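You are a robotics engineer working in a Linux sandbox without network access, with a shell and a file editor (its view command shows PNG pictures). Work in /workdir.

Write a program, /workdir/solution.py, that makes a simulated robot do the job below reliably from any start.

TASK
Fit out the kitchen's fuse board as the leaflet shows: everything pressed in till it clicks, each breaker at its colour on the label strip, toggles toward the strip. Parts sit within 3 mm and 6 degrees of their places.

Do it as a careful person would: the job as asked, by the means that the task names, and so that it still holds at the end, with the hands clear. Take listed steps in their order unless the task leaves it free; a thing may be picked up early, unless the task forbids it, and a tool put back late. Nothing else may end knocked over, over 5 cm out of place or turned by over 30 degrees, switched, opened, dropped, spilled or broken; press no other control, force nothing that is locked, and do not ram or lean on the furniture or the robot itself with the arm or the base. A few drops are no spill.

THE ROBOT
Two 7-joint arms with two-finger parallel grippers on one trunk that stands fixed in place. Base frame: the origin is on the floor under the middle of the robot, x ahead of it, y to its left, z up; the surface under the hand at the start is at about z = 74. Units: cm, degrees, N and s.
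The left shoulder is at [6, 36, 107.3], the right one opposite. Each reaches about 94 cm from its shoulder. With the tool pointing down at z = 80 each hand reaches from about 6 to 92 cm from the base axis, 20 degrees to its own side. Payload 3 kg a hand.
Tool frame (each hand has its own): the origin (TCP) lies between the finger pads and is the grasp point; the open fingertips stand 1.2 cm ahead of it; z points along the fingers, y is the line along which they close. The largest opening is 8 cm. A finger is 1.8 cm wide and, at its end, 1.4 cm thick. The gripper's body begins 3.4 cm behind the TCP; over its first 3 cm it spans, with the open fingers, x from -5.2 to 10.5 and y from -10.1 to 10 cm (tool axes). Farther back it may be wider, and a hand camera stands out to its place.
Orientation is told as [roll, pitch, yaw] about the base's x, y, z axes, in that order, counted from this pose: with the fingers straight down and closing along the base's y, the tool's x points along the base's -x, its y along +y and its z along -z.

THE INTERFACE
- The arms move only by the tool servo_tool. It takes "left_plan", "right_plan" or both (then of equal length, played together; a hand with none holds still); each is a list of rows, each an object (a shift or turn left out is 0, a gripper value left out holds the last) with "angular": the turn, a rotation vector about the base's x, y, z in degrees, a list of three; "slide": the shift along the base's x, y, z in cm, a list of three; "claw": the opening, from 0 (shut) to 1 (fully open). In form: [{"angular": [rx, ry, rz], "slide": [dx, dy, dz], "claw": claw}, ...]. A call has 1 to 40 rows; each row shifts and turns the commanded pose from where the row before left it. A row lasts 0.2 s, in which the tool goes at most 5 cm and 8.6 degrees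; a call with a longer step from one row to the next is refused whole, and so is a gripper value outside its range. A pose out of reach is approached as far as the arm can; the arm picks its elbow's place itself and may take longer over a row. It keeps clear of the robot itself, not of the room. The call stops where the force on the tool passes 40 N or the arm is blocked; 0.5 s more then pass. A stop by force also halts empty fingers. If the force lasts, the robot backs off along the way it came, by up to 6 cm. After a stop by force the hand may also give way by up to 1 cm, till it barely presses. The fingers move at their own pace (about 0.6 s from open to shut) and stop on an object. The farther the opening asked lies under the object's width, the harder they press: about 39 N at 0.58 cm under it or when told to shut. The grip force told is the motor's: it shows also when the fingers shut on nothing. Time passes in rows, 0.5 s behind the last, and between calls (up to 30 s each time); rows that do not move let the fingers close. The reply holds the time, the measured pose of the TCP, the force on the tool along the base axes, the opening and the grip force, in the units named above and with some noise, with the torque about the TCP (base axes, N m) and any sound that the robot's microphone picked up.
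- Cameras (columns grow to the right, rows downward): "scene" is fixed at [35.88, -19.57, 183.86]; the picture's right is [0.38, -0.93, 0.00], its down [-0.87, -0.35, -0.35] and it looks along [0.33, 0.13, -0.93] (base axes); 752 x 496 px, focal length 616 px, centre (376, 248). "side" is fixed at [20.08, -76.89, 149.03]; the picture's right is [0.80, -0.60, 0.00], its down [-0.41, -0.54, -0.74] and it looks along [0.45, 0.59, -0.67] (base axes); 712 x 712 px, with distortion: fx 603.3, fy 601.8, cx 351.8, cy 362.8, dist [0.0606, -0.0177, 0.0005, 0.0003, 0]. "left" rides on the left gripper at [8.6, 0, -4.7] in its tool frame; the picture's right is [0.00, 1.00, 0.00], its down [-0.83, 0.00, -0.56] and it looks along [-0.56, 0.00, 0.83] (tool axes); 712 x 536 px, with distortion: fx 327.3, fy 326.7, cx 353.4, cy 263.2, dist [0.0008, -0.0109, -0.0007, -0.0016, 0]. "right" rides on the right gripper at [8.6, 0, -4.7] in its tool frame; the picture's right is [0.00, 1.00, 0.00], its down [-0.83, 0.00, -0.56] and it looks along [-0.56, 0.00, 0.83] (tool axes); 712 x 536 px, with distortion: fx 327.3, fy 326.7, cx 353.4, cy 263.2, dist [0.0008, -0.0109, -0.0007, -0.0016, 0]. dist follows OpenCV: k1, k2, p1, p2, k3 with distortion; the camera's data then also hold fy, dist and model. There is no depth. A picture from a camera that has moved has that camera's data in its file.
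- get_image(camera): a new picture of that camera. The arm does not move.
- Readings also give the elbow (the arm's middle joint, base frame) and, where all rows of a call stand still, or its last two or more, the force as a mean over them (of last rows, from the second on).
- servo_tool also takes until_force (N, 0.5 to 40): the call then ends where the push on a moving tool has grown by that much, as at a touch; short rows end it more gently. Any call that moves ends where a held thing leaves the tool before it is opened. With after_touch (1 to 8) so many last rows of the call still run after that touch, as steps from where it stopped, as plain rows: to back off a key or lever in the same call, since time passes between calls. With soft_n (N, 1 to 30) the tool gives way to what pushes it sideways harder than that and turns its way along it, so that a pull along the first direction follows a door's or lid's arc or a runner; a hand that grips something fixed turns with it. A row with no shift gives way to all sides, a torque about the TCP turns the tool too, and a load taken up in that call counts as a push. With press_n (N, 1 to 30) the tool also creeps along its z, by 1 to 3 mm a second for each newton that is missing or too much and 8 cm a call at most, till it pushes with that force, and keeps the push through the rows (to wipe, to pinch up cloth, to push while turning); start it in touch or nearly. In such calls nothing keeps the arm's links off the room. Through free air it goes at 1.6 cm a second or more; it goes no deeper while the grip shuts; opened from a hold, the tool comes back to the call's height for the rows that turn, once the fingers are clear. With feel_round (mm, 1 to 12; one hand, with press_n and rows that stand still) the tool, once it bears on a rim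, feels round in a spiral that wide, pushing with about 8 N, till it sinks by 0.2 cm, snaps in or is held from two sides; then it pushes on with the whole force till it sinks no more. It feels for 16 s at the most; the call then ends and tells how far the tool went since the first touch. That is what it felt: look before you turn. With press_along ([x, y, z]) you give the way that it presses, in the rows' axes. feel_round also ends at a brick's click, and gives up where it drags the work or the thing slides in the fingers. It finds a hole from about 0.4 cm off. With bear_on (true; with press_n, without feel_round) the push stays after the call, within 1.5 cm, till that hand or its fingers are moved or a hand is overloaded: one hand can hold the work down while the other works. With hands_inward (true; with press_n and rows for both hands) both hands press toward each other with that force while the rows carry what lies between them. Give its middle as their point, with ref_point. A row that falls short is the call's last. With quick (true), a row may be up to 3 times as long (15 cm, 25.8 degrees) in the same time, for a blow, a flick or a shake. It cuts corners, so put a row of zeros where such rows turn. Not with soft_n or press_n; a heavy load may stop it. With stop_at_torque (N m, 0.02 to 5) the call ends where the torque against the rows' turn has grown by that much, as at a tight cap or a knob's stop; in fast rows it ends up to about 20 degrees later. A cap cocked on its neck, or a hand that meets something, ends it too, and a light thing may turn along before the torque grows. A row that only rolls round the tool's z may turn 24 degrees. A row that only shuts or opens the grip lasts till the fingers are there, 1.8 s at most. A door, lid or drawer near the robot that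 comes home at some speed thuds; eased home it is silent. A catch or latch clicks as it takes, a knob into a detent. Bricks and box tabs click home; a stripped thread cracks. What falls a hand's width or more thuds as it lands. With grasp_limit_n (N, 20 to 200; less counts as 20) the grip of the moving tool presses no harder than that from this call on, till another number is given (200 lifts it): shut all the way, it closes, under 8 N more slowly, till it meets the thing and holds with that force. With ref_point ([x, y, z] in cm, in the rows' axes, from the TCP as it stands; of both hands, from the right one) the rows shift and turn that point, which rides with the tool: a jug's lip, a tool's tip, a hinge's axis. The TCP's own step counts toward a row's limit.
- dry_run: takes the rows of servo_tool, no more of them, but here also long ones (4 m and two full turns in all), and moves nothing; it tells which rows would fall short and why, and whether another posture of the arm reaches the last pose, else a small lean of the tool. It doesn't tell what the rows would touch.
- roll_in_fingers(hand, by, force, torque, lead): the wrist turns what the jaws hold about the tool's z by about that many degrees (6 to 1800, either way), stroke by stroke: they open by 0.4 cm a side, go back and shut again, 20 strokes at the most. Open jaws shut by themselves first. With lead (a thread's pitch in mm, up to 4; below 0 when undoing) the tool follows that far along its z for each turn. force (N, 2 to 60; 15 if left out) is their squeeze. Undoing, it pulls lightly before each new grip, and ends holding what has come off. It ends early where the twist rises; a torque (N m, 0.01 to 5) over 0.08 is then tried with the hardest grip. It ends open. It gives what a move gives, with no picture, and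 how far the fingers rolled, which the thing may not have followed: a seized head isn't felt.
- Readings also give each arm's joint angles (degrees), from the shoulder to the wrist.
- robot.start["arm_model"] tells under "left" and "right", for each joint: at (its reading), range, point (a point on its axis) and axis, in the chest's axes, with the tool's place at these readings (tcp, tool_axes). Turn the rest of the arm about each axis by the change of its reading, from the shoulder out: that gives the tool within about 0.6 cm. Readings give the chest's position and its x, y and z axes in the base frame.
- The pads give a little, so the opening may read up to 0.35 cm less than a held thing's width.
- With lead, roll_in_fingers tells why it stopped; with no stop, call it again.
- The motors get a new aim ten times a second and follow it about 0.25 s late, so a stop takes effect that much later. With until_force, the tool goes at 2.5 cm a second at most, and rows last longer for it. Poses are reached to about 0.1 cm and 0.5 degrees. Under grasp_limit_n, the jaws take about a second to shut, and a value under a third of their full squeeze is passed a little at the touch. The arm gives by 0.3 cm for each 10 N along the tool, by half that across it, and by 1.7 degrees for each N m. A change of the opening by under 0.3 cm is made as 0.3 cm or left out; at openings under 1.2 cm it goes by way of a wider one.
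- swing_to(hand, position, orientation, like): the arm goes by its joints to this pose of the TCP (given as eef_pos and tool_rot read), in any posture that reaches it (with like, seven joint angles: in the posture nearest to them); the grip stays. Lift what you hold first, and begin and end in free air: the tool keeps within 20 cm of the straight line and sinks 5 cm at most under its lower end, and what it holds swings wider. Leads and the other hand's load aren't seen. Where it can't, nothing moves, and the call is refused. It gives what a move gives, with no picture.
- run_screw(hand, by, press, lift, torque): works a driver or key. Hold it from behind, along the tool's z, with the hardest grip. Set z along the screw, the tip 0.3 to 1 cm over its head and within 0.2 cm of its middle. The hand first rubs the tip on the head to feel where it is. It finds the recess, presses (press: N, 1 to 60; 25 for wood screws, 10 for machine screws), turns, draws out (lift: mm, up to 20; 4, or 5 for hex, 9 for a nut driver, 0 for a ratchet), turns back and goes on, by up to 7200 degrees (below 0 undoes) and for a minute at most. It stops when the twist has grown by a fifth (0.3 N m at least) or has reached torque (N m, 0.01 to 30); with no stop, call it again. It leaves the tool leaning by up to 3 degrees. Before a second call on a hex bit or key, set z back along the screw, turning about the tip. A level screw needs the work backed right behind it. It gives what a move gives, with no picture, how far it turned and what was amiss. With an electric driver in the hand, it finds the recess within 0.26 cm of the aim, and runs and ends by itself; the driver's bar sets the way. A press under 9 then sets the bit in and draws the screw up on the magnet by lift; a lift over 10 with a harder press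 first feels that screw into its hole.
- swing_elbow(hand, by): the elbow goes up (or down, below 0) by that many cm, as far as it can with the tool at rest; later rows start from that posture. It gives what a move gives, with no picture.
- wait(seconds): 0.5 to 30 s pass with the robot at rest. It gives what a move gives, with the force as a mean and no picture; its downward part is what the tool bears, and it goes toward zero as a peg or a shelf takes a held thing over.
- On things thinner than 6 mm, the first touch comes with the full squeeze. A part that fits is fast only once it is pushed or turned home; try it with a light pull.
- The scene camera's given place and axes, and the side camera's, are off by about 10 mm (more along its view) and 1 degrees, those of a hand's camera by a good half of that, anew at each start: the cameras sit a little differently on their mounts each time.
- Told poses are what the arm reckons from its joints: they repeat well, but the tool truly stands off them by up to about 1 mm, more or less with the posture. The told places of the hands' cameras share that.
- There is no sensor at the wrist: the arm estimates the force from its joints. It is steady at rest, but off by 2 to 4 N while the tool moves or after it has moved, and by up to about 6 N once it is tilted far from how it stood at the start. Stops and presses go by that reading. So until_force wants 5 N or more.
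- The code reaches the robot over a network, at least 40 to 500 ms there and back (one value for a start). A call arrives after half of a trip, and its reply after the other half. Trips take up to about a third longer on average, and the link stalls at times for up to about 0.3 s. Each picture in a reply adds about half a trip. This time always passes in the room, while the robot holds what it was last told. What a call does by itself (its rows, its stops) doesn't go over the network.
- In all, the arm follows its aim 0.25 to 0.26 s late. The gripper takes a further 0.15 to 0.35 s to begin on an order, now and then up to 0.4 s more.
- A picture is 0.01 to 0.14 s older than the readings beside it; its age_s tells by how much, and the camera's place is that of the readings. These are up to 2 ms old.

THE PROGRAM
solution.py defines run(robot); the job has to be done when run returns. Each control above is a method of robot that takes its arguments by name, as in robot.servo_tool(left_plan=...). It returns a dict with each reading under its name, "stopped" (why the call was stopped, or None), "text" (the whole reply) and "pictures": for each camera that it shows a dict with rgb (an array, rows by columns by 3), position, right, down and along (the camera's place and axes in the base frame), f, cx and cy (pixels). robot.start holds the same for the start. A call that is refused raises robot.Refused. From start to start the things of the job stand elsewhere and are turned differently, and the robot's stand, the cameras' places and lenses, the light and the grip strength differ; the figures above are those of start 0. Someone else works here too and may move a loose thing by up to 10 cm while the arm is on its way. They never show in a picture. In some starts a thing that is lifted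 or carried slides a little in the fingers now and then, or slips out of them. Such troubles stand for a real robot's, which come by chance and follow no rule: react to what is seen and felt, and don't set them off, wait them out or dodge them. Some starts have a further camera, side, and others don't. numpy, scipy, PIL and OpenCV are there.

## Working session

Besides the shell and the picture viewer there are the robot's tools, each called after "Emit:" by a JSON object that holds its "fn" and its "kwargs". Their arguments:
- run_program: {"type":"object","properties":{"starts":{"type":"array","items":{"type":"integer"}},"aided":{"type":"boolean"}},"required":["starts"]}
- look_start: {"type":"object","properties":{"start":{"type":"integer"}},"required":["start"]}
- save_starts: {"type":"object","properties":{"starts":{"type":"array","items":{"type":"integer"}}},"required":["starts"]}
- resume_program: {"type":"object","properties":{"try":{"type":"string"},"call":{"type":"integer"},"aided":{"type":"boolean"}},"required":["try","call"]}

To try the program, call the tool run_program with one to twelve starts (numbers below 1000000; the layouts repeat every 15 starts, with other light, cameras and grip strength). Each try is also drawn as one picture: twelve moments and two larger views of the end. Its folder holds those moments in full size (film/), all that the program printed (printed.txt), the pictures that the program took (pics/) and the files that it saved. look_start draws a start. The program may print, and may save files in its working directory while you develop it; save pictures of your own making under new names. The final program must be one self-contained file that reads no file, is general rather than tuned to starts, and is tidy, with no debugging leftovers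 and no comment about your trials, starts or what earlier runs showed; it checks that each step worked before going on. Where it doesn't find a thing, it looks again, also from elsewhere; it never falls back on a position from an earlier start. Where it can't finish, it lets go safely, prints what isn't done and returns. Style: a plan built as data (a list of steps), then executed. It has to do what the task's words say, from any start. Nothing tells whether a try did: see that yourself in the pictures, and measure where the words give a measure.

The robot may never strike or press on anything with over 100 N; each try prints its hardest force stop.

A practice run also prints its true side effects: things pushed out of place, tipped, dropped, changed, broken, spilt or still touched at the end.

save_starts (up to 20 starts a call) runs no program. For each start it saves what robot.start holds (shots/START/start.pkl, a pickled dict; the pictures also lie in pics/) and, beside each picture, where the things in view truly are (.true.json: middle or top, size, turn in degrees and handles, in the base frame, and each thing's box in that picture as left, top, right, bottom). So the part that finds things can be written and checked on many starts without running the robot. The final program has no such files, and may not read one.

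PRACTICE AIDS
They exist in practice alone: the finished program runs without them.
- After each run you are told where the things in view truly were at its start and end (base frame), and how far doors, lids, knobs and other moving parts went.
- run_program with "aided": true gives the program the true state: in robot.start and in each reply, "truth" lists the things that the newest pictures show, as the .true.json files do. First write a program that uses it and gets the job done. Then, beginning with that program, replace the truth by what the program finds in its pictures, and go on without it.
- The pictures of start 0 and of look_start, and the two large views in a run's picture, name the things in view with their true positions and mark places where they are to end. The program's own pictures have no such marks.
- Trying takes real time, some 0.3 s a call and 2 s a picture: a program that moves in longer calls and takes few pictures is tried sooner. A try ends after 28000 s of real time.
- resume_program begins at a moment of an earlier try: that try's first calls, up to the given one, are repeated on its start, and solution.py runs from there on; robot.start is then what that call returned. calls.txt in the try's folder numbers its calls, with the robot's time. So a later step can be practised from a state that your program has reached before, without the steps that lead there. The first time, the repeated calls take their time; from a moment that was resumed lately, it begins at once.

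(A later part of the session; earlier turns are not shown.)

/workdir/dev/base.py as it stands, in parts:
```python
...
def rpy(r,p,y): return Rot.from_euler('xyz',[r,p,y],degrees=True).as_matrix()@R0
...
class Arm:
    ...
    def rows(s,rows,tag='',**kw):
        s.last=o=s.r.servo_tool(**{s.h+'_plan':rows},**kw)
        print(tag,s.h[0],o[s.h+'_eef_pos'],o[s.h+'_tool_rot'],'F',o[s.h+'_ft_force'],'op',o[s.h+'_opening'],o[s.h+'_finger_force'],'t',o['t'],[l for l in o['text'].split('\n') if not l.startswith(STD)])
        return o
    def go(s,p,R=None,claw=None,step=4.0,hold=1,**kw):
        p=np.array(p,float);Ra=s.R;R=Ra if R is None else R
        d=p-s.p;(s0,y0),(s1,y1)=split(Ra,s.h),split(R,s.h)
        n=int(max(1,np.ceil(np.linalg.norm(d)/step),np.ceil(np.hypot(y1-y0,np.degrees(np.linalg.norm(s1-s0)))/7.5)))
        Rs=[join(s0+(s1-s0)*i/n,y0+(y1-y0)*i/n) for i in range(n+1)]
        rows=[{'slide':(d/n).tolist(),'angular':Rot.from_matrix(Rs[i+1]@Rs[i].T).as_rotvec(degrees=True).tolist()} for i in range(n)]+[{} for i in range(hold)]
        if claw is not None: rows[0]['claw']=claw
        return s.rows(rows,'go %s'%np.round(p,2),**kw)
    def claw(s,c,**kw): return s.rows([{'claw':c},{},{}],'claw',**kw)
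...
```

Emit:
{"fn": "run_program", "kwargs": {"starts": [15,17,18,20,22,26], "aided": true}}

```text
start 15: the program ran to its end; ended at 306 s after 173 calls; force stops 0; side effects: none; picture: runs/008_start15/film.png
truly, at the start (base frame, cm): cable grommet middle [75.0, 25.3, 74.8], turned -89.0 degrees; cable grommet middle [63.1, -57.7, 74.8], turned -113.0 degrees; cable grommet middle [86.3, -57.7, 74.8], turned -99.0 degrees; green earth bar middle [94.5, -38.2, 75.2], turned -99.0 degrees; blue neutral bar middle [88.1, 11.6, 75.2], turned -63.0 degrees; blue neutral bar middle [82.4, 25.5, 75.2], turned -110.0 degrees; red main switch middle [78.1, 4.5, 77.6], turned -78.0 degrees; black trip switch middle [64.2, 5.4, 77.6], turned -118.0 degrees; purple breaker middle [59.8, -45.3, 77.6], turned -81.0 degrees; blue breaker middle [62.7, 19.9, 77.6], turned -96.0 degrees; orange breaker middle [73.2, -48.0, 77.6], turned -65.0 degrees; green breaker middle [77.2, 19.3, 77.6], turned -92.0 degrees; white blank middle [63.9, 28.7, 77.3], turned -53.0 degrees; black trip switch middle [74.5, -39.4, 77.6], turned -75.0 degrees; purple breaker middle [63.1, 12.5, 77.6], turned -73.0 degrees; purple breaker middle [62.1, -52.4, 77.6], turned -78.0 degrees
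truly, at the end (base frame, cm): cable grommet middle [75.0, 25.3, 74.8], turned -89.0 degrees; cable grommet middle [63.1, -57.7, 74.8], turned -113.0 degrees; cable grommet middle [86.3, -57.7, 74.8], turned -99.0 degrees; green earth bar middle [94.5, -38.2, 75.2], turned -99.0 degrees; blue neutral bar middle [88.1, 11.6, 75.2], turned -63.0 degrees; blue neutral bar middle [82.4, 25.5, 75.2], turned -110.0 degrees; red main switch middle [78.1, 4.5, 77.6], turned -78.0 degrees; black trip switch middle [64.2, 5.4, 77.6], turned -118.0 degrees; purple breaker middle [59.9, -45.2, 77.6], turned -81.0 degrees; blue breaker middle [62.7, 19.9, 77.6], turned -96.0 degrees; orange breaker middle [73.3, -48.1, 77.6], turned -65.0 degrees; green breaker middle [77.2, 19.3, 77.6], turned -92.0 degrees; white blank middle [63.9, 28.7, 77.3], turned -53.0 degrees; black trip switch middle [71.5, -20.6, 79.4], turned -90.0 degrees; purple breaker middle [63.1, 12.5, 77.6], turned -73.0 degrees; purple breaker middle [62.3, -52.4, 77.6], turned -77.0 degrees
 45.1 t 268.4 []
touch r [62.33, -52.37, 80.38] [0.0, 0.0, 102.1] F [1.3, -1.1, 2.7] op 4.46 44.8 t 270.4 ["stopped in row 6 (right hand): the force on the tool changed by as much as was asked; the commanded pose now lies on the row's line, as far along as the tool got"]
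claw r [62.29, -52.34, 80.38] [0.0, 0.0, 102.1] F [0.4, -1.0, 2.6] op 6.35 0.1 t 272.5 []
go [ 62.3 -52.3  90. ] r [62.32, -52.28, 90.01] [0.0, 0.0, 102.1] F [-0.7, -1.1, 0.4] op 6.35 0.0 t 274.1 []
go [ 74.7 -39.4  90. ] r [74.67, -39.29, 89.99] [0.0, 0.2, 104.7] F [0.9, -1.3, -0.1] op 6.35 0.0 t 276.2 []
go [ 74.7 -39.4  80.3] r [74.74, -39.42, 80.29] [0.1, 0.1, 105.1] F [-0.8, -0.7, 0.9] op 6.35 0.1 t 277.9 []
claw r [74.73, -39.43, 80.3] [0.1, 0.1, 105.1] F [-2.2, -0.8, 5.1] op 4.46 44.8 t 279.8 []
go [ 74.7 -39.4  90. ] r [74.67, -39.45, 89.96] [0.1, -0.3, 105.1] F [1.2, -0.1, -1.6] op 4.46 44.9 t 281.4 []
go [ 71.5 -20.6  90. ] r [71.5, -20.62, 90.05] [-0.1, 0.0, 89.9] F [0.3, 0.4, -1.2] op 4.46 44.9 t 283.7 []
go [ 71.5 -20.6  82.9] r [71.53, -20.58, 82.89] [-0.2, 0.0, 89.9] F [2.0, 0.9, -1.3] op 4.46 44.8 t 285.1 []
touch r [71.51, -20.64, 82.32] [0.1, 0.1, 89.9] F [-0.1, -0.3, -2.5] op 4.46 45.0 t 286.9 ["stopped in row 5 (right hand): the force on the tool changed by as much as was asked; the commanded pose now lies on the row's line, as far along as the tool got"]
PRESS 10 r [71.51, -20.68, 82.17] [0.0, 0.0, 90.0] F [0.3, -0.6, 7.9] op 4.46 44.9 t 289.4 []
PRESS 15 r [71.51, -20.66, 82.16] [-0.1, 0.0, 90.0] F [-0.9, -1.6, 13.7] op 4.46 45.3 t 291.9 []
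PRESS 20 r [71.49, -20.66, 82.16] [-0.2, 0.0, 90.0] F [-0.9, -0.9, 17.5] op 4.46 44.9 t 294.4 []
PRESS 25 r [71.48, -20.71, 82.06] [-0.1, -0.1, 90.0] F [1.5, 0.8, 20.9] op 4.46 45.3 t 296.8 ['heard: snap']
PRESS still r [71.48, -20.71, 82.06] [-0.1, -0.1, 90.0] F [1.5, 0.7, 21.1] op 4.46 45.5 t 298.3 []
PRESS up r [71.47, -20.71, 82.06] [-0.2, -0.1, 90.0] F [7.2, 2.3, 12.4] op 4.46 45.3 t 299.8 []
PRESS pull r [71.48, -20.71, 82.06] [-0.1, -0.1, 90.0] F [2.1, 1.4, -1.1] op 4.46 45.3 t 301.6 ["stopped in row 4 (right hand): the force on the tool changed by as much as was asked; the commanded pose now lies on the row's line, as far along as the tool got"]
PRESS still r [71.48, -20.71, 82.06] [-0.1, -0.1, 90.0] F [1.5, 1.4, -1.5] op 4.46 44.7 t 303.0 []
claw r [71.48, -20.71, 82.06] [-0.1, -0.1, 90.0] F [0.8, 1.5, 1.3] op 5.98 0.2 t 304.7 []
PRESS up4 r [71.44, -20.71, 86.1] [-0.1, -0.1, 90.0] F [0.9, 2.3, 2.7] op 5.98 0.1 t 306.2 []

start 17: the program ran to its end; ended at 297 s after 166 calls; force stops 0; side effects: none; picture: runs/008_start17/film.png
truly, at the start (base frame, cm): cable grommet middle [80.3, 27.6, 74.8], turned -96.0 degrees; cable grommet middle [60.3, -57.8, 74.8], turned -119.0 degrees; cable grommet middle [84.0, -40.5, 74.8], turned -52.0 degrees; green earth bar middle [90.7, -39.8, 75.2], turned -114.0 degrees; blue neutral bar middle [81.6, 14.1, 75.2], turned -94.0 degrees; blue neutral bar middle [93.7, 22.2, 75.2], turned -54.0 degrees; red main switch middle [73.6, 4.6, 77.6], turned -87.0 degrees; black trip switch middle [60.8, 6.5, 77.6], turned -77.0 degrees; purple breaker middle [64.4, -49.3, 77.6], turned -91.0 degrees; blue breaker middle [60.3, 18.2, 77.6], turned -91.0 degrees; orange breaker middle [71.1,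 -45.3, 77.6], turned -95.0 degrees; green breaker middle [79.0, 21.4, 77.6], turned -92.0 degrees; white blank middle [63.8, 25.4, 77.3], turned -92.0 degrees; black trip switch middle [73.4, -38.2, 77.6], turned -86.0 degrees; purple breaker middle [62.6, 12.2, 77.6], turned -81.0 degrees; purple breaker middle [60.2, -52.8, 77.6], turned -90.0 degrees
truly, at the end (base frame, cm): cable grommet middle [80.3, 27.6, 74.8], turned -96.0 degrees; cable grommet middle [60.3, -57.8, 74.8], turned -119.0 degrees; cable grommet middle [84.0, -40.5, 74.8], turned -52.0 degrees; green earth bar middle [90.7, -39.8, 75.2], turned -114.0 degrees; blue neutral bar middle [81.6, 14.1, 75.2], turned -94.0 degrees; blue neutral bar middle [93.7, 22.2, 75.2], turned -54.0 degrees; red main switch middle [73.6, 4.6, 77.6], turned -87.0 degrees; black trip switch middle [60.8, 6.5, 77.6], turned -77.0 degrees; purple breaker middle [65.4, -49.4, 77.6], turned -90.0 degrees; blue breaker middle [60.3, 18.2, 77.6], turned -91.0 degrees; orange breaker middle [72.3, -45.0, 77.6], turned -95.0 degrees; green breaker middle [79.0, 21.4, 77.6], turned -92.0 degrees; white blank middle [63.8, 25.4, 77.3], turned -92.0 degrees; black trip switch middle [71.5, -20.6, 79.4], turned -90.0 degrees; purple breaker middle [62.6, 12.2, 77.6], turned -81.0 degrees; purple breaker middle [60.1, -52.8, 77.6], turned -90.0 degrees
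.6 t 257.3 ["stopped in row 6 (right hand): the force on the tool changed by as much as was asked; the commanded pose now lies on the row's line, as far along as the tool got"]
claw r [60.17, -52.81, 80.26] [0.0, 0.2, 90.1] F [0.0, -0.9, 0.5] op 6.35 0.0 t 259.2 []
go [ 60.1 -52.8  90. ] r [60.05, -52.79, 90.02] [0.0, -0.2, 90.1] F [0.5, -0.7, -0.4] op 6.35 0.0 t 260.9 []
go [ 73.4 -38.   90. ] r [73.45, -37.96, 90.03] [0.2, -0.1, 95.1] F [0.5, 0.8, -0.1] op 6.35 0.1 t 263.1 []
go [ 73.4 -38.   80.3] r [73.34, -38.02, 80.19] [-0.2, 0.3, 95.1] F [0.1, -0.1, 0.8] op 6.35 0.1 t 264.8 []
claw r [73.32, -38.01, 80.21] [-0.1, 0.3, 95.1] F [-0.5, -0.2, 1.2] op 4.47 47.7 t 267.2 []
go [ 73.4 -38.   90. ] r [73.42, -38.04, 90.07] [-0.2, -0.2, 94.6] F [-0.5, 0.0, -3.0] op 4.47 48.4 t 268.9 []
go [ 71.5 -20.6  90. ] r [71.54, -20.56, 89.99] [0.2, 0.0, 90.1] F [0.0, -1.4, -0.8] op 4.47 48.5 t 270.9 []
go [ 71.5 -20.6  82.9] r [71.44, -20.61, 82.9] [0.1, -0.1, 90.1] F [0.2, -1.1, -1.4] op 4.47 48.0 t 272.4 []
touch r [71.52, -20.6, 82.1] [0.0, 0.0, 90.1] F [-0.4, -0.5, 0.6] op 4.47 48.4 t 274.5 ["stopped in row 6 (right hand): the force on the tool changed by as much as was asked; the commanded pose now lies on the row's line, as far along as the tool got"]
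PRESS 10 r [71.57, -20.58, 82.09] [0.0, 0.0, 90.2] F [-2.6, -1.1, 8.0] op 4.47 47.7 t 277.1 []
PRESS 15 r [71.57, -20.58, 82.08] [0.0, 0.0, 90.2] F [-3.3, -1.2, 13.2] op 4.47 48.3 t 279.6 []
PRESS 20 r [71.56, -20.58, 82.08] [-0.1, 0.0, 90.2] F [-3.3, -1.1, 18.1] op 4.47 47.6 t 282.1 []
PRESS 25 r [71.54, -20.58, 82.07] [-0.3, -0.1, 90.2] F [-2.8, -1.1, 23.2] op 4.47 47.7 t 284.7 []
PRESS 30 r [71.52, -20.54, 81.99] [-0.4, 0.0, 90.2] F [-0.7, -0.1, 26.0] op 4.47 47.9 t 287.1 ['heard: snap']
PRESS still r [71.52, -20.54, 81.99] [-0.4, 0.0, 90.2] F [-0.5, 0.1, 25.9] op 4.47 47.7 t 288.6 []
PRESS up r [71.52, -20.54, 81.99] [-0.4, 0.0, 90.2] F [4.0, 1.0, 17.3] op 4.47 48.5 t 290.2 []
PRESS pull r [71.52, -20.54, 81.99] [-0.4, 0.0, 90.2] F [1.4, 0.1, -0.9] op 4.47 47.9 t 291.8 ["stopped in row 4 (right hand): the force on the tool changed by as much as was asked; the commanded pose now lies on the row's line, as far along as the tool got"]
PRESS still r [71.52, -20.54, 81.99] [-0.4, 0.0, 90.2] F [0.5, -0.3, -1.9] op 4.47 47.8 t 293.3 []
claw r [71.52, -20.54, 81.99] [-0.4, 0.0, 90.2] F [-0.1, -0.5, 0.7] op 5.97 0.1 t 295.2 []
PRESS up4 r [71.54, -20.56, 85.97] [-0.4, 0.0, 90.2] F [0.1, 0.5, -0.2] op 5.97 0.1 t 296.7 []

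start 18: the program ran to its end; ended at 245 s after 174 calls; force stops 0; side effects: none; picture: runs/008_start18/film.png
truly, at the start (base frame, cm): cable grommet middle [78.5, 26.9, 74.8], turned -72.0 degrees; cable grommet middle [71.6, -59.1, 74.8], turned -77.0 degrees; cable grommet middle [79.9, -57.1, 74.8], turned -101.0 degrees; green earth bar middle [85.1, -40.6, 75.2], turned -78.0 degrees; blue neutral bar middle [88.9, 12.3, 75.2], turned -97.0 degrees; blue neutral bar middle [87.3, 22.0, 75.2], turned -71.0 degrees; red main switch middle [78.7, 3.6, 77.6], turned -101.0 degrees; black trip switch middle [61.3, 5.8, 77.6], turned -75.0 degrees; purple breaker middle [62.5, -45.7, 77.6], turned -86.0 degrees; blue breaker middle [63.0, 20.9, 77.6], turned -83.0 degrees; orange breaker middle [74.6, -35.4, 77.6], turned -89.0 degrees; green breaker middle [78.4, 18.9, 77.6], turned -70.0 degrees; white blank middle [65.9, 27.6, 77.3], turned -120.0 degrees; black trip switch middle [75.1, -41.9, 77.6], turned -102.0 degrees; purple breaker middle [61.5, 15.9, 77.6], turned -88.0 degrees; purple breaker middle [59.9, -52.7, 77.6], turned -108.0 degrees
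truly, at the end (base frame, cm): cable grommet middle [78.5, 26.9, 74.8], turned -72.0 degrees; cable grommet middle [71.6, -59.1, 74.8], turned -77.0 degrees; cable grommet middle [79.9, -57.1, 74.8], turned -101.0 degrees; green earth bar middle [85.1, -40.6, 75.2], turned -78.0 degrees; blue neutral bar middle [88.9, 12.3, 75.2], turned -97.0 degrees; blue neutral bar middle [87.3, 22.0, 75.2], turned -71.0 degrees; red main switch middle [78.7, 3.6, 77.6], turned -101.0 degrees; black trip switch middle [61.3, 5.8, 77.6], turned -75.0 degrees; purple breaker middle [62.8, -45.5, 77.6], turned -86.0 degrees; blue breaker middle [63.0, 20.9, 77.6], turned -83.0 degrees; orange breaker middle [74.7, -35.4, 77.6], turned -89.0 degrees; green breaker middle [78.4, 18.9, 77.6], turned -70.0 degrees; white blank middle [65.9, 27.6, 77.3], turned -120.0 degrees; black trip switch middle [71.5, -20.6, 79.4], turned -90.0 degrees; purple breaker middle [61.5, 15.9, 77.6], turned -88.0 degrees; purple breaker middle [59.9, -52.8, 77.6], turned -108.0 degrees
6 ["stopped in row 6 (right hand): the force on the tool changed by as much as was asked; the commanded pose now lies on the row's line, as far along as the tool got"]
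claw r [59.91, -52.67, 80.24] [-0.1, -0.1, 72.1] F [0.1, 0.2, -0.6] op 6.36 0.1 t 214.2 []
go [ 59.9 -52.7  90. ] r [59.89, -52.72, 90.02] [-0.1, -0.1, 72.1] F [1.7, 0.7, -2.1] op 6.36 0.0 t 215.5 []
go [ 75.1 -41.8  90. ] r [75.11, -41.82, 89.98] [0.2, 0.1, 77.9] F [-0.1, 0.0, -2.3] op 6.36 0.2 t 217.4 []
go [ 75.1 -41.8  80.3] r [75.11, -41.81, 80.29] [0.0, -0.2, 77.9] F [-0.9, -0.5, -1.1] op 6.36 0.1 t 218.8 []
claw r [75.1, -41.81, 80.29] [0.0, -0.2, 77.9] F [-0.9, -0.7, -1.1] op 4.47 48.3 t 220.4 []
go [ 75.1 -41.8  90. ] r [75.13, -41.86, 90.03] [0.0, -0.2, 77.9] F [0.5, 0.1, -3.1] op 4.47 48.7 t 221.7 []
go [ 71.5 -20.6  90. ] r [71.53, -20.56, 89.99] [0.0, 0.1, 90.2] F [-1.2, -1.8, -3.3] op 4.47 48.0 t 223.7 []
go [ 71.5 -20.6  82.9] r [71.48, -20.57, 82.92] [0.0, 0.2, 90.2] F [0.6, 0.9, -3.6] op 4.47 47.9 t 224.9 []
touch r [71.52, -20.59, 82.16] [0.0, 0.1, 90.1] F [-0.4, 0.1, -0.5] op 4.47 47.8 t 226.4 ["stopped in row 5 (right hand): the force on the tool changed by as much as was asked; the commanded pose now lies on the row's line, as far along as the tool got"]
PRESS 10 r [71.53, -20.58, 82.15] [0.1, 0.1, 90.1] F [-3.9, -0.6, 7.6] op 4.47 48.0 t 228.6 []
PRESS 15 r [71.52, -20.58, 82.14] [0.0, 0.1, 90.0] F [-4.3, -0.5, 14.2] op 4.47 48.3 t 230.8 []
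PRESS 20 r [71.51, -20.59, 82.13] [-0.2, 0.1, 90.1] F [-3.9, 0.0, 18.9] op 4.47 47.8 t 232.9 []
PRESS 25 r [71.48, -20.59, 82.12] [-0.4, 0.1, 90.1] F [-3.6, 0.3, 23.5] op 4.47 47.6 t 235.1 []
PRESS 30 r [71.49, -20.62, 82.05] [-0.2, -0.1, 90.1] F [-2.4, -1.0, 27.7] op 4.47 47.0 t 237.3 ['heard: snap']
PRESS still r [71.49, -20.61, 82.05] [-0.2, -0.1, 90.1] F [-2.5, -0.9, 27.7] op 4.47 47.7 t 238.4 []
PRESS up r [71.49, -20.61, 82.05] [-0.2, -0.1, 90.1] F [2.2, 0.1, 18.9] op 4.47 48.3 t 239.6 []
PRESS pull r [71.49, -20.61, 82.05] [-0.2, -0.1, 90.1] F [1.3, 0.3, -2.9] op 4.47 48.0 t 241.0 ["stopped in row 4 (right hand): the force on the tool changed by as much as was asked; the commanded pose now lies on the row's line, as far along as the tool got"]
PRESS still r [71.49, -20.61, 82.05] [-0.2, -0.1, 90.1] F [0.5, 0.1, -3.6] op 4.47 47.5 t 242.2 []
claw r [71.49, -20.61, 82.04] [-0.2, -0.1, 90.1] F [-0.4, 0.0, -1.0] op 5.97 0.1 t 243.7 []
PRESS up4 r [71.49, -20.61, 86.02] [-0.3, -0.1, 90.1] F [-0.6, 0.7, -0.5] op 5.97 0.1 t 244.9 []

start 20: the program ran to its end; ended at 323 s after 173 calls; force stops 0; side effects: none; picture: runs/008_start20/film.png
truly, at the start (base frame, cm): cable grommet middle [74.5, 25.5, 74.8], turned -90.0 degrees; cable grommet middle [65.1, -58.3, 74.8], turned -86.0 degrees; cable grommet middle [93.1, -47.9, 74.8], turned -96.0 degrees; green earth bar middle [89.1, -33.1, 75.2], turned -77.0 degrees; blue neutral bar middle [91.0, 11.3, 75.2], turned -70.0 degrees; blue neutral bar middle [83.9, 21.3, 75.2], turned -69.0 degrees; red main switch middle [77.3, 4.8, 77.6], turned -83.0 degrees; black trip switch middle [63.1, 4.2, 77.6], turned -65.0 degrees; purple breaker middle [61.6, -47.6, 77.6], turned -80.0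 degrees; blue breaker middle [61.1, 17.0, 77.6], turned -86.0 degrees; orange breaker middle [74.0, -44.7, 77.6], turned -94.0 degrees; green breaker middle [72.1, 21.4, 77.6], turned -89.0 degrees; white blank middle [73.6, 31.2, 77.3], turned -117.0 degrees; black trip switch middle [73.2, -39.0, 77.6], turned -110.0 degrees; purple breaker middle [64.7, 12.0, 77.6], turned -107.0 degrees; purple breaker middle [62.8, -52.8, 77.6], turned -74.0 degrees
truly, at the end (base frame, cm): cable grommet middle [74.5, 25.5, 74.8], turned -90.0 degrees; cable grommet middle [65.1, -58.3, 74.8], turned -86.0 degrees; cable grommet middle [93.1, -47.9, 74.8], turned -96.0 degrees; green earth bar middle [89.1, -33.1, 75.2], turned -77.0 degrees; blue neutral bar middle [91.0, 11.3, 75.2], turned -70.0 degrees; blue neutral bar middle [83.9, 21.3, 75.2], turned -69.0 degrees; red main switch middle [77.3, 4.8, 77.6], turned -83.0 degrees; black trip switch middle [63.1, 4.2, 77.6], turned -65.0 degrees; purple breaker middle [61.7, -47.5, 77.6], turned -80.0 degrees; blue breaker middle [61.1, 17.0, 77.6], turned -86.0 degrees; orange breaker middle [74.0, -44.5, 77.6], turned -94.0 degrees; green breaker middle [72.1, 21.4, 77.6], turned -89.0 degrees; white blank middle [73.6, 31.2, 77.3], turned -117.0 degrees; black trip switch middle [71.5, -20.6, 79.4], turned -90.0 degrees; purple breaker middle [64.7, 12.0, 77.6], turned -107.0 degrees; purple breaker middle [63.0, -52.7, 77.6], turned -74.0 degrees
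6 42.8 t 282.1 []
touch r [62.97, -52.73, 80.37] [0.2, -0.2, 106.0] F [-0.4, 0.4, 1.2] op 4.46 43.1 t 284.1 ["stopped in row 5 (right hand): the force on the tool changed by as much as was asked; the commanded pose now lies on the row's line, as far along as the tool got"]
claw r [62.97, -52.73, 80.37] [0.2, -0.2, 106.0] F [-0.2, 0.1, 0.8] op 6.36 0.1 t 286.1 []
go [ 62.9 -52.8  90. ] r [62.89, -52.79, 90.03] [-0.3, -0.1, 106.3] F [-0.8, 0.2, -0.4] op 6.36 0.1 t 287.9 []
go [ 73.3 -38.9  90. ] r [73.32, -38.86, 89.91] [0.2, 0.3, 69.9] F [-0.9, -0.2, 0.2] op 6.36 0.0 t 290.1 []
go [ 73.3 -38.9  80.3] r [73.27, -38.92, 80.32] [-0.3, -0.2, 69.9] F [0.8, -0.3, 1.1] op 6.36 0.0 t 291.8 []
claw r [73.26, -38.95, 80.34] [-0.2, -0.2, 69.9] F [-0.5, -0.2, 1.4] op 4.47 43.5 t 293.8 []
go [ 73.3 -38.9  90. ] r [73.28, -38.82, 90.02] [-0.2, -0.2, 69.9] F [1.4, 0.4, -1.4] op 4.47 42.8 t 295.6 []
go [ 71.5 -20.6  90. ] r [71.48, -20.61, 89.96] [0.2, 0.0, 90.2] F [0.1, -0.6, -0.5] op 4.47 43.6 t 297.8 []
go [ 71.5 -20.6  82.9] r [71.51, -20.68, 82.89] [0.2, 0.0, 90.2] F [-0.7, -0.2, -2.5] op 4.47 43.0 t 299.4 []
touch r [71.52, -20.61, 82.24] [0.2, -0.1, 90.2] F [0.8, -0.3, -2.3] op 4.47 43.1 t 301.5 ["stopped in row 6 (right hand): the force on the tool changed by as much as was asked; the commanded pose now lies on the row's line, as far along as the tool got"]
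PRESS 10 r [71.55, -20.6, 82.22] [0.1, -0.1, 90.1] F [-2.0, -0.7, 8.0] op 4.47 42.5 t 304.1 []
PRESS 15 r [71.54, -20.61, 82.21] [0.0, -0.1, 90.1] F [-1.7, 0.3, 14.2] op 4.47 43.1 t 306.7 []
PRESS 20 r [71.55, -20.61, 82.2] [0.0, -0.1, 90.1] F [-3.0, 0.0, 17.9] op 4.47 42.6 t 309.2 []
PRESS 25 r [71.51, -20.58, 82.09] [-0.1, 0.0, 90.0] F [-3.1, -0.5, 24.2] op 4.47 42.9 t 311.8 ['heard: snap']
PRESS still r [71.51, -20.58, 82.09] [-0.1, 0.0, 90.0] F [-3.2, -0.6, 24.2] op 4.47 43.3 t 313.4 []
PRESS up r [71.5, -20.58, 82.09] [-0.1, 0.0, 90.0] F [2.4, 0.8, 15.5] op 4.47 42.8 t 315.0 []
PRESS pull r [71.5, -20.58, 82.09] [-0.1, 0.0, 90.0] F [5.7, 1.1, -2.1] op 4.47 43.1 t 316.7 ["stopped in row 4 (right hand): the force on the tool changed by as much as was asked; the commanded pose now lies on the row's line, as far along as the tool got"]
PRESS still r [71.5, -20.58, 82.09] [-0.1, 0.0, 90.0] F [8.3, 2.2, -2.8] op 4.47 43.0 t 318.3 []
claw r [71.51, -20.58, 82.1] [-0.1, 0.0, 90.0] F [0.5, -0.8, 0.4] op 5.97 0.0 t 321.3 []
PRESS up4 r [71.25, -20.7, 86.09] [-0.1, 0.0, 90.0] F [0.1, -0.3, 0.4] op 5.97 0.1 t 322.9 []

start 22: the program ran to its end; ended at 273 s after 174 calls; force stops 0; side effects: none; picture: runs/008_start22/film.png
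truly, at the start (base frame, cm): cable grommet middle [82.2, 29.5, 74.8], turned -94.0 degrees; cable grommet middle [65.3, -63.9, 74.8], turned -126.0 degrees; cable grommet middle [89.3, -56.7, 74.8], turned -85.0 degrees; green earth bar middle [86.0, -47.2, 75.2], turned -69.0 degrees; blue neutral bar middle [87.0, 8.9, 75.2], turned -60.0 degrees; blue neutral bar middle [86.7, 24.2, 75.2], turned -95.0 degrees; red main switch middle [75.7, 6.5, 77.6], turned -70.0 degrees; black trip switch middle [59.8, 6.2, 77.6], turned -102.0 degrees; purple breaker middle [59.1, -48.1, 77.6], turned -96.0 degrees; blue breaker middle [64.6, 19.5, 77.6], turned -66.0 degrees; orange breaker middle [71.3, -46.7, 77.6], turned -81.0 degrees; green breaker middle [79.1, 20.7, 77.6], turned -94.0 degrees; white blank middle [62.6, 26.9, 77.3], turned -83.0 degrees; black trip switch middle [76.8, -41.4, 77.6], turned -88.0 degrees; purple breaker middle [59.2, 11.6, 77.6], turned -94.0 degrees; purple breaker middle [64.2, -53.8, 77.6], turned -93.0 degrees
truly, at the end (base frame, cm): cable grommet middle [82.2, 29.5, 74.8], turned -94.0 degrees; cable grommet middle [65.3, -63.9, 74.8], turned -126.0 degrees; cable grommet middle [89.3, -56.7, 74.8], turned -85.0 degrees; green earth bar middle [86.0, -47.2, 75.2], turned -69.0 degrees; blue neutral bar middle [87.0, 8.9, 75.2], turned -60.0 degrees; blue neutral bar middle [86.7, 24.2, 75.2], turned -95.0 degrees; red main switch middle [75.7, 6.5, 77.6], turned -70.0 degrees; black trip switch middle [59.8, 6.2, 77.6], turned -102.0 degrees; purple breaker middle [59.3, -48.1, 77.6], turned -96.0 degrees; blue breaker middle [64.6, 19.5, 77.6], turned -66.0 degrees; orange breaker middle [71.3, -46.5, 77.6], turned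 -80.0 degrees; green breaker middle [79.1, 20.7, 77.6], turned -94.0 degrees; white blank middle [62.6, 26.9, 77.3], turned -83.0 degrees; black trip switch middle [71.5, -20.6, 79.4], turned -90.0 degrees; purple breaker middle [59.2, 11.6, 77.6], turned -94.0 degrees; purple breaker middle [64.5, -53.8, 77.6], turned -93.0 degrees
.46 41.3 t 237.7 ["stopped in row 6 (right hand): the force on the tool changed by as much as was asked; the commanded pose now lies on the row's line, as far along as the tool got"]
claw r [64.49, -53.77, 80.3] [0.0, 0.1, 86.8] F [1.1, -2.9, 0.6] op 6.35 0.0 t 239.4 []
go [ 64.4 -53.8  90. ] r [64.36, -53.8, 90.03] [0.3, -0.1, 87.1] F [-1.0, -2.2, 1.9] op 6.35 0.0 t 240.9 []
go [ 76.9 -41.3  90. ] r [76.9, -41.29, 89.93] [-0.3, -0.1, 92.0] F [0.5, -1.6, 0.4] op 6.35 0.0 t 242.9 []
go [ 76.9 -41.3  80.3] r [76.9, -41.35, 80.32] [0.2, 0.1, 92.4] F [1.8, -2.2, 0.8] op 6.35 0.1 t 244.4 []
claw r [76.88, -41.35, 80.32] [0.2, 0.1, 92.4] F [1.4, -2.4, 0.9] op 4.46 41.7 t 246.1 []
go [ 76.9 -41.3  90. ] r [76.92, -41.28, 89.99] [0.3, 0.1, 91.9] F [-0.3, -2.2, -0.8] op 4.46 41.9 t 247.6 []
go [ 71.5 -20.6  90. ] r [71.59, -20.55, 90.0] [-0.2, -0.2, 90.0] F [0.0, -2.5, -0.7] op 4.46 41.9 t 249.8 []
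go [ 71.5 -20.6  82.9] r [71.51, -20.63, 82.9] [-0.2, -0.2, 90.0] F [-0.2, -2.3, -2.4] op 4.46 41.9 t 251.1 []
touch r [71.5, -20.64, 82.22] [-0.1, -0.1, 90.0] F [0.4, -2.3, 0.6] op 4.46 41.7 t 252.9 ["stopped in row 5 (right hand): the force on the tool changed by as much as was asked; the commanded pose now lies on the row's line, as far along as the tool got"]
PRESS 10 r [71.53, -20.65, 82.2] [0.3, -0.4, 90.0] F [-0.8, -4.1, 7.2] op 4.46 42.4 t 255.2 []
PRESS 15 r [71.54, -20.65, 82.19] [0.3, -0.3, 90.0] F [-2.0, -3.2, 13.1] op 4.46 42.0 t 257.4 []
PRESS 20 r [71.53, -20.63, 82.18] [0.2, -0.2, 90.0] F [-2.5, -4.2, 17.5] op 4.46 42.4 t 259.7 []
PRESS 25 r [71.51, -20.64, 82.17] [0.0, -0.3, 90.0] F [-3.1, -2.2, 23.3] op 4.46 41.7 t 262.0 []
PRESS 30 r [71.5, -20.74, 82.06] [0.1, -0.5, 90.0] F [-0.9, -2.3, 27.4] op 4.46 42.0 t 264.3 ['heard: snap']
PRESS still r [71.5, -20.74, 82.06] [0.1, -0.5, 90.0] F [-1.1, -2.3, 27.7] op 4.46 42.2 t 265.6 []
PRESS up r [71.5, -20.74, 82.06] [0.1, -0.5, 90.0] F [3.5, -0.7, 19.2] op 4.46 42.3 t 266.9 []
PRESS pull r [71.5, -20.74, 82.06] [0.1, -0.5, 90.0] F [1.8, -1.5, -0.2] op 4.46 41.7 t 268.4 ["stopped in row 4 (right hand): the force on the tool changed by as much as was asked; the commanded pose now lies on the row's line, as far along as the tool got"]
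PRESS still r [71.5, -20.74, 82.06] [0.1, -0.5, 90.0] F [1.1, -1.6, -1.3] op 4.46 42.0 t 269.6 []
claw r [71.5, -20.74, 82.06] [0.1, -0.5, 90.0] F [0.2, -2.2, 1.4] op 5.98 0.0 t 271.4 []
PRESS up4 r [71.48, -20.83, 86.05] [0.1, -0.5, 89.9] F [0.3, -2.6, 0.6] op 5.98 0.0 t 272.7 []

start 26: the program ran to its end; ended at 265 s after 173 calls; force stops 0; side effects: none; picture: runs/008_start26/film.png
truly, at the start (base frame, cm): cable grommet middle [76.8, 25.8, 74.8], turned -105.0 degrees; cable grommet middle [67.7, -64.0, 74.8], turned -82.0 degrees; cable grommet middle [87.4, -45.6, 74.8], turned -77.0 degrees; green earth bar middle [83.2, -42.8, 75.2], turned -88.0 degrees; blue neutral bar middle [85.9, 6.2, 75.2], turned -96.0 degrees; blue neutral bar middle [83.9, 22.2, 75.2], turned -109.0 degrees; red main switch middle [78.8, 5.9, 77.6], turned -75.0 degrees; black trip switch middle [62.0, 3.9, 77.6], turned -92.0 degrees; purple breaker middle [62.4, -47.8, 77.6], turned -71.0 degrees; blue breaker middle [59.1, 20.7, 77.6], turned -83.0 degrees; orange breaker middle [74.8, -47.4, 77.6], turned -88.0 degrees; green breaker middle [74.4, 20.6, 77.6], turned -84.0 degrees; white blank middle [65.2, 29.9, 77.3], turned -95.0 degrees; black trip switch middle [75.7, -39.6, 77.6], turned -92.0 degrees; purple breaker middle [60.1, 15.4, 77.6], turned -80.0 degrees; purple breaker middle [63.4, -53.4, 77.6], turned -101.0 degrees
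truly, at the end (base frame, cm): cable grommet middle [76.8, 25.8, 74.8], turned -105.0 degrees; cable grommet middle [67.7, -64.0, 74.8], turned -82.0 degrees; cable grommet middle [87.4, -45.6, 74.8], turned -77.0 degrees; green earth bar middle [83.2, -42.8, 75.2], turned -88.0 degrees; blue neutral bar middle [85.9, 6.2, 75.2], turned -96.0 degrees; blue neutral bar middle [83.9, 22.2, 75.2], turned -109.0 degrees; red main switch middle [78.8, 5.9, 77.6], turned -75.0 degrees; black trip switch middle [62.0, 3.9, 77.6], turned -92.0 degrees; purple breaker middle [62.6, -47.7, 77.6], turned -70.0 degrees; blue breaker middle [59.1, 20.7, 77.6], turned -83.0 degrees; orange breaker middle [75.0, -47.1, 77.6], turned -88.0 degrees; green breaker middle [74.4, 20.6, 77.6], turned -84.0 degrees; white blank middle [65.2, 29.9, 77.3], turned -95.0 degrees; black trip switch middle [71.5, -20.6, 79.4], turned -90.0 degrees; purple breaker middle [60.1, 15.4, 77.6], turned -80.0 degrees; purple breaker middle [63.4, -53.3, 77.6], turned -101.0 degrees
t 231.7 []
touch r [63.48, -53.33, 80.36] [0.0, -0.2, 78.9] F [-1.1, 0.2, -1.1] op 4.45 50.2 t 233.4 ["stopped in row 6 (right hand): the force on the tool changed by as much as was asked; the commanded pose now lies on the row's line, as far along as the tool got"]
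claw r [63.43, -53.25, 80.36] [0.0, -0.2, 78.9] F [-1.1, -0.1, -1.4] op 6.46 0.0 t 234.9 []
go [ 63.4 -53.3  90. ] r [63.36, -53.31, 89.99] [0.0, -0.2, 78.9] F [-0.4, -0.6, -2.1] op 6.46 0.1 t 236.3 []
go [ 75.7 -39.7  90. ] r [75.74, -39.76, 89.99] [0.0, 0.0, 88.1] F [-0.6, 1.2, -1.8] op 6.46 0.0 t 238.2 []
go [ 75.7 -39.7  80.3] r [75.73, -39.73, 80.31] [0.0, 0.0, 88.1] F [-1.4, -1.5, -0.8] op 6.46 0.0 t 239.6 []
claw r [75.69, -39.71, 80.31] [0.0, -0.1, 88.0] F [-1.5, -2.0, -0.7] op 4.48 50.2 t 241.2 []
go [ 75.7 -39.7  90. ] r [75.67, -39.68, 89.98] [-0.1, 0.3, 88.0] F [-1.2, 0.0, -2.6] op 4.48 50.2 t 242.8 []
go [ 71.5 -20.6  90. ] r [71.57, -20.56, 90.01] [0.0, 0.0, 90.2] F [0.1, -0.5, -3.7] op 4.48 50.1 t 244.6 []
go [ 71.5 -20.6  82.9] r [71.51, -20.67, 82.84] [0.0, 0.1, 90.2] F [-0.8, 1.8, -2.7] op 4.48 50.1 t 245.9 []
touch r [71.54, -20.66, 82.19] [0.0, 0.1, 90.2] F [-0.8, 0.5, -0.2] op 4.48 49.6 t 247.6 ["stopped in row 5 (right hand): the force on the tool changed by as much as was asked; the commanded pose now lies on the row's line, as far along as the tool got"]
PRESS 10 r [71.53, -20.66, 82.18] [-0.1, 0.0, 90.1] F [-2.2, 0.6, 8.5] op 4.48 50.2 t 249.8 []
PRESS 15 r [71.53, -20.64, 82.17] [-0.1, 0.1, 90.1] F [-3.6, -1.1, 13.7] op 4.48 49.6 t 252.0 []
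PRESS 20 r [71.51, -20.65, 82.16] [-0.3, 0.1, 90.1] F [-3.6, -0.4, 18.4] op 4.48 50.5 t 254.2 []
PRESS 25 r [71.51, -20.67, 82.03] [-0.1, 0.0, 90.1] F [-4.2, -0.3, 23.7] op 4.48 50.0 t 256.4 ['heard: snap']
PRESS still r [71.51, -20.67, 82.03] [-0.1, 0.0, 90.1] F [-4.1, -0.4, 23.6] op 4.48 50.2 t 257.6 []
PRESS up r [71.51, -20.67, 82.03] [-0.1, 0.0, 90.1] F [0.6, 1.0, 14.9] op 4.48 50.4 t 258.9 []
PRESS pull r [71.5, -20.67, 82.03] [-0.1, 0.0, 90.1] F [3.2, 2.1, -2.0] op 4.48 50.4 t 260.2 ["stopped in row 4 (right hand): the force on the tool changed by as much as was asked; the commanded pose now lies on the row's line, as far along as the tool got"]
PRESS still r [71.5, -20.67, 82.03] [-0.1, -0.1, 90.1] F [9.5, 3.4, -4.4] op 4.48 50.1 t 261.5 []
claw r [71.51, -20.67, 82.03] [-0.1, 0.0, 90.1] F [-1.0, 0.7, -0.2] op 5.98 0.0 t 263.5 []
PRESS up4 r [71.22, -20.73, 86.12] [0.6, -0.2, 90.1] F [-0.8, 0.9, -1.0] op 5.98 0.0 t 264.7 []
```

```bash
cd /workdir; grep -h -c fine runs/008_*/printed.txt; grep EVENT runs/008_*/printed.txt | cut -c1-250; grep -h -o "\[['\"].*" runs/008_*/printed.txt | cut -c1-120 | sed 's/row [0-9]*/row/' | sort | uniq -c
```

```text
12
10
11
12
12
12
runs/008_start17/printed.txt:EVENT 1 purple breaker [ 0.56 29.21 -9.75] 0 -81.0 [62.6, 12.2, 77.6] 0.0
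runs/008_start17/printed.txt:EVENT moved [64.4, -49.2, 77.6] {'name': 'purple breaker', 'centre': [65.4, -49.5, 77.6], 'size': [1.8, 8.2, 7.3], 'yaw': -90.0, 'tilt': 0, 'foot_top_z': [74.0, 81.3]}
runs/008_start17/printed.txt:EVENT 2 orange breaker [ 10.19 -28.    -9.64] 0 -95.0 [72.3, -45.0, 77.6] 0.0
runs/008_start18/printed.txt:EVENT 0 purple breaker [-0.01  0.05 -0.57] 0 -86.0 [62.0, -17.0, 86.8] 4.44
     82 ["stopped in row (right hand): the force on the tool changed by as much as was asked; the commanded pose now lies on t
      6 ['heard: snap']
      2 ['stopped in row (right hand): the held thing left the tool; the commanded pose is now the measured one']
```

```bash
cd /workdir; grep -B3 -A1 "left the tool" runs/008_start17/printed.txt | cut -c1-200; grep -B5 EVENT runs/008_start18/printed.txt | cut -c1-150; sed -n 1,3p runs/008_start18/calls.txt
```

```text
go [ 64.4 -49.2  90. ] r [64.41, -49.27, 90.02] [-0.3, -0.2, 88.9] F [-0.2, -0.8, -0.7] op 6.35 0.1 t 96.8 []
go [ 64.4 -49.2  80.3] r [64.4, -49.17, 80.24] [0.0, 0.0, 88.9] F [0.5, -0.6, 0.8] op 6.35 0.1 t 98.4 []
claw r [64.39, -49.16, 80.25] [0.0, 0.0, 88.9] F [0.3, -0.5, 0.8] op 4.44 47.8 t 100.3 []
go [ 64.4 -49.2  90. ] r [64.38, -49.27, 90.01] [-0.1, 0.2, 88.8] F [0.0, 0.0, -0.9] op 0.0 0.1 t 101.8 ['stopped in row 4 (right hand): the held thing left the tool; the commanded pose is now the mea
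go [ 62. -17.  90.] r [62.03, -16.97, 90.0] [-0.1, 0.2, 88.8] F [0.6, -0.5, 0.4] op 0.0 37.2 t 105.0 []
--
go [ 71.1 -45.3  90. ] r [71.21, -45.33, 90.0] [0.2, 0.1, 84.8] F [-0.7, -0.1, 0.3] op 6.35 0.2 t 203.3 []
go [ 71.1 -45.3  80.3] r [71.01, -45.31, 80.3] [-0.4, -0.1, 85.3] F [-0.5, -0.5, -0.3] op 6.35 0.0 t 205.1 []
claw r [70.99, -45.3, 80.31] [-0.4, -0.1, 85.3] F [-0.8, -0.5, -0.3] op 4.44 47.9 t 207.0 []
go [ 71.1 -45.3  90. ] r [71.21, -45.3, 90.04] [0.1, -0.1, 84.8] F [-0.1, -0.2, -0.3] op 0.0 37.1 t 209.2 ['stopped in row 4 (right hand): the held thing left the tool; the commanded pose is now the m
go [ 62. -17.  90.] r [62.0, -17.0, 89.95] [0.1, -0.1, 84.8] F [-0.2, -0.5, 0.2] op 0.0 36.7 t 212.0 []
go [ 62.5 -45.7  90. ] r [62.51, -45.71, 90.0] [0.0, -0.1, 93.8] F [-0.5, -0.1, -0.6] op 6.39 0.0 t 4.5 []
go [ 62.5 -45.7  80.3] r [62.52, -45.64, 80.29] [0.0, -0.1, 93.8] F [0.9, 0.9, -1.1] op 6.39 0.1 t 5.9 []
claw r [62.5, -45.63, 80.28] [0.0, -0.1, 93.8] F [1.2, 1.0, -1.1] op 4.45 47.9 t 7.8 []
go [ 62.5 -45.7  90. ] r [62.49, -45.73, 90.03] [0.3, 0.1, 94.3] F [0.0, 0.8, -3.2] op 4.45 48.2 t 9.2 []
go [ 62. -17.  90.] r [62.01, -16.98, 90.05] [-0.2, 0.0, 94.2] F [-0.1, -0.2, -2.3] op 4.44 47.0 t 11.7 []
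EVENT 0 purple breaker [-0.01  0.05 -0.57] 0 -86.0 [62.0, -17.0, 86.8] 4.44
1 3.4 s servo_tool
2 3.5 s get_image
3 4.5 s servo_tool
```

```bash
cd /workdir; sed -i 's/^        print(tag,s.h\[0\]\(.*\))$/        print(tag,s.h[0]\1,file=LOG,flush=True)/; s/^STD=/LOG=open("log.txt","w")\nSTD=/' dev/base.py; cat dev/base.py > solution.py; cat >> solution.py <<'EOF'
def run(robot):
    A=Arm(robot,'right')
    def things(t): return t['things'] if isinstance(t,dict) else t
    th=things(robot.start['truth'])
    mods=[t for t in th if t['centre'][1]<-30 and t['centre'][0]<73 and t['name'][:4] in('purp','cabl')]
    mods=[m for m in mods if m['name'][:4]=='purp'][:1]+[m for m in mods if m['name'][:4]=='cabl'][:1]
    r=robot.dry_run(right_plan=[{'slide':[40,0,0]},{'angular':[0,0,-170]}]);print(r)
    r=robot.dry_run(right_plan=[{'slide':[4,0,0]},{'angular':[0,0,170]}]);print(r)
    def find(m):
        T=things(robot.get_image(camera='scene')['truth'])
        return min((t for t in T if t['name']==m['name']),key=lambda t:np.hypot(t['centre'][0]-m['centre'][0],t['centre'][1]-m['centre'][1]))
    for m in mods:
        g=m['name'][0]=='c'
        for rnd in range(22):
            x,y,_=m['centre'];R=rpy(0,0,m['yaw']+180) if not g else rpy(0,0,60);z=76 if g else 80.3
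            if rnd==0:A.go([x,y,90],R,claw=.8)
            A.go([x,y,z],R,claw=.8);A.claw(0)
            lost=None
            if rnd==0 and g: x,y=70,-68
            for k,(p,st) in enumerate((([*A.p[:2],z+10],.7),([x,-25,z+10],2),([x,y,z+10],2))):
                o=A.go(p,R,step=st)
                if o['stopped'] or o['right_opening']<2: lost=(k,A.p.round(1).tolist());break
            if lost:
                A.go(A.p+[0,0,5],claw=.8);now=find(m);print('LOST',m['name'],rnd,lost,m['centre'],now['centre'],now['tilt'],now['yaw'])
                if now['tilt']>5: break
                m.update(now);continue
            A.go([x,y,z+1.5],R);A.rows([{'slide':[0,0,-.3]}]*7,'touch',until_force=6)
            if abs(A.p[2]-z)>.25: print('SLID',m['name'],rnd,round(A.p[2]-z,2))
            m['centre']=[x,y,0];A.claw(.8)
        A.go(A.p+[0,0,12])
EOF
```

```text
(no output)
```

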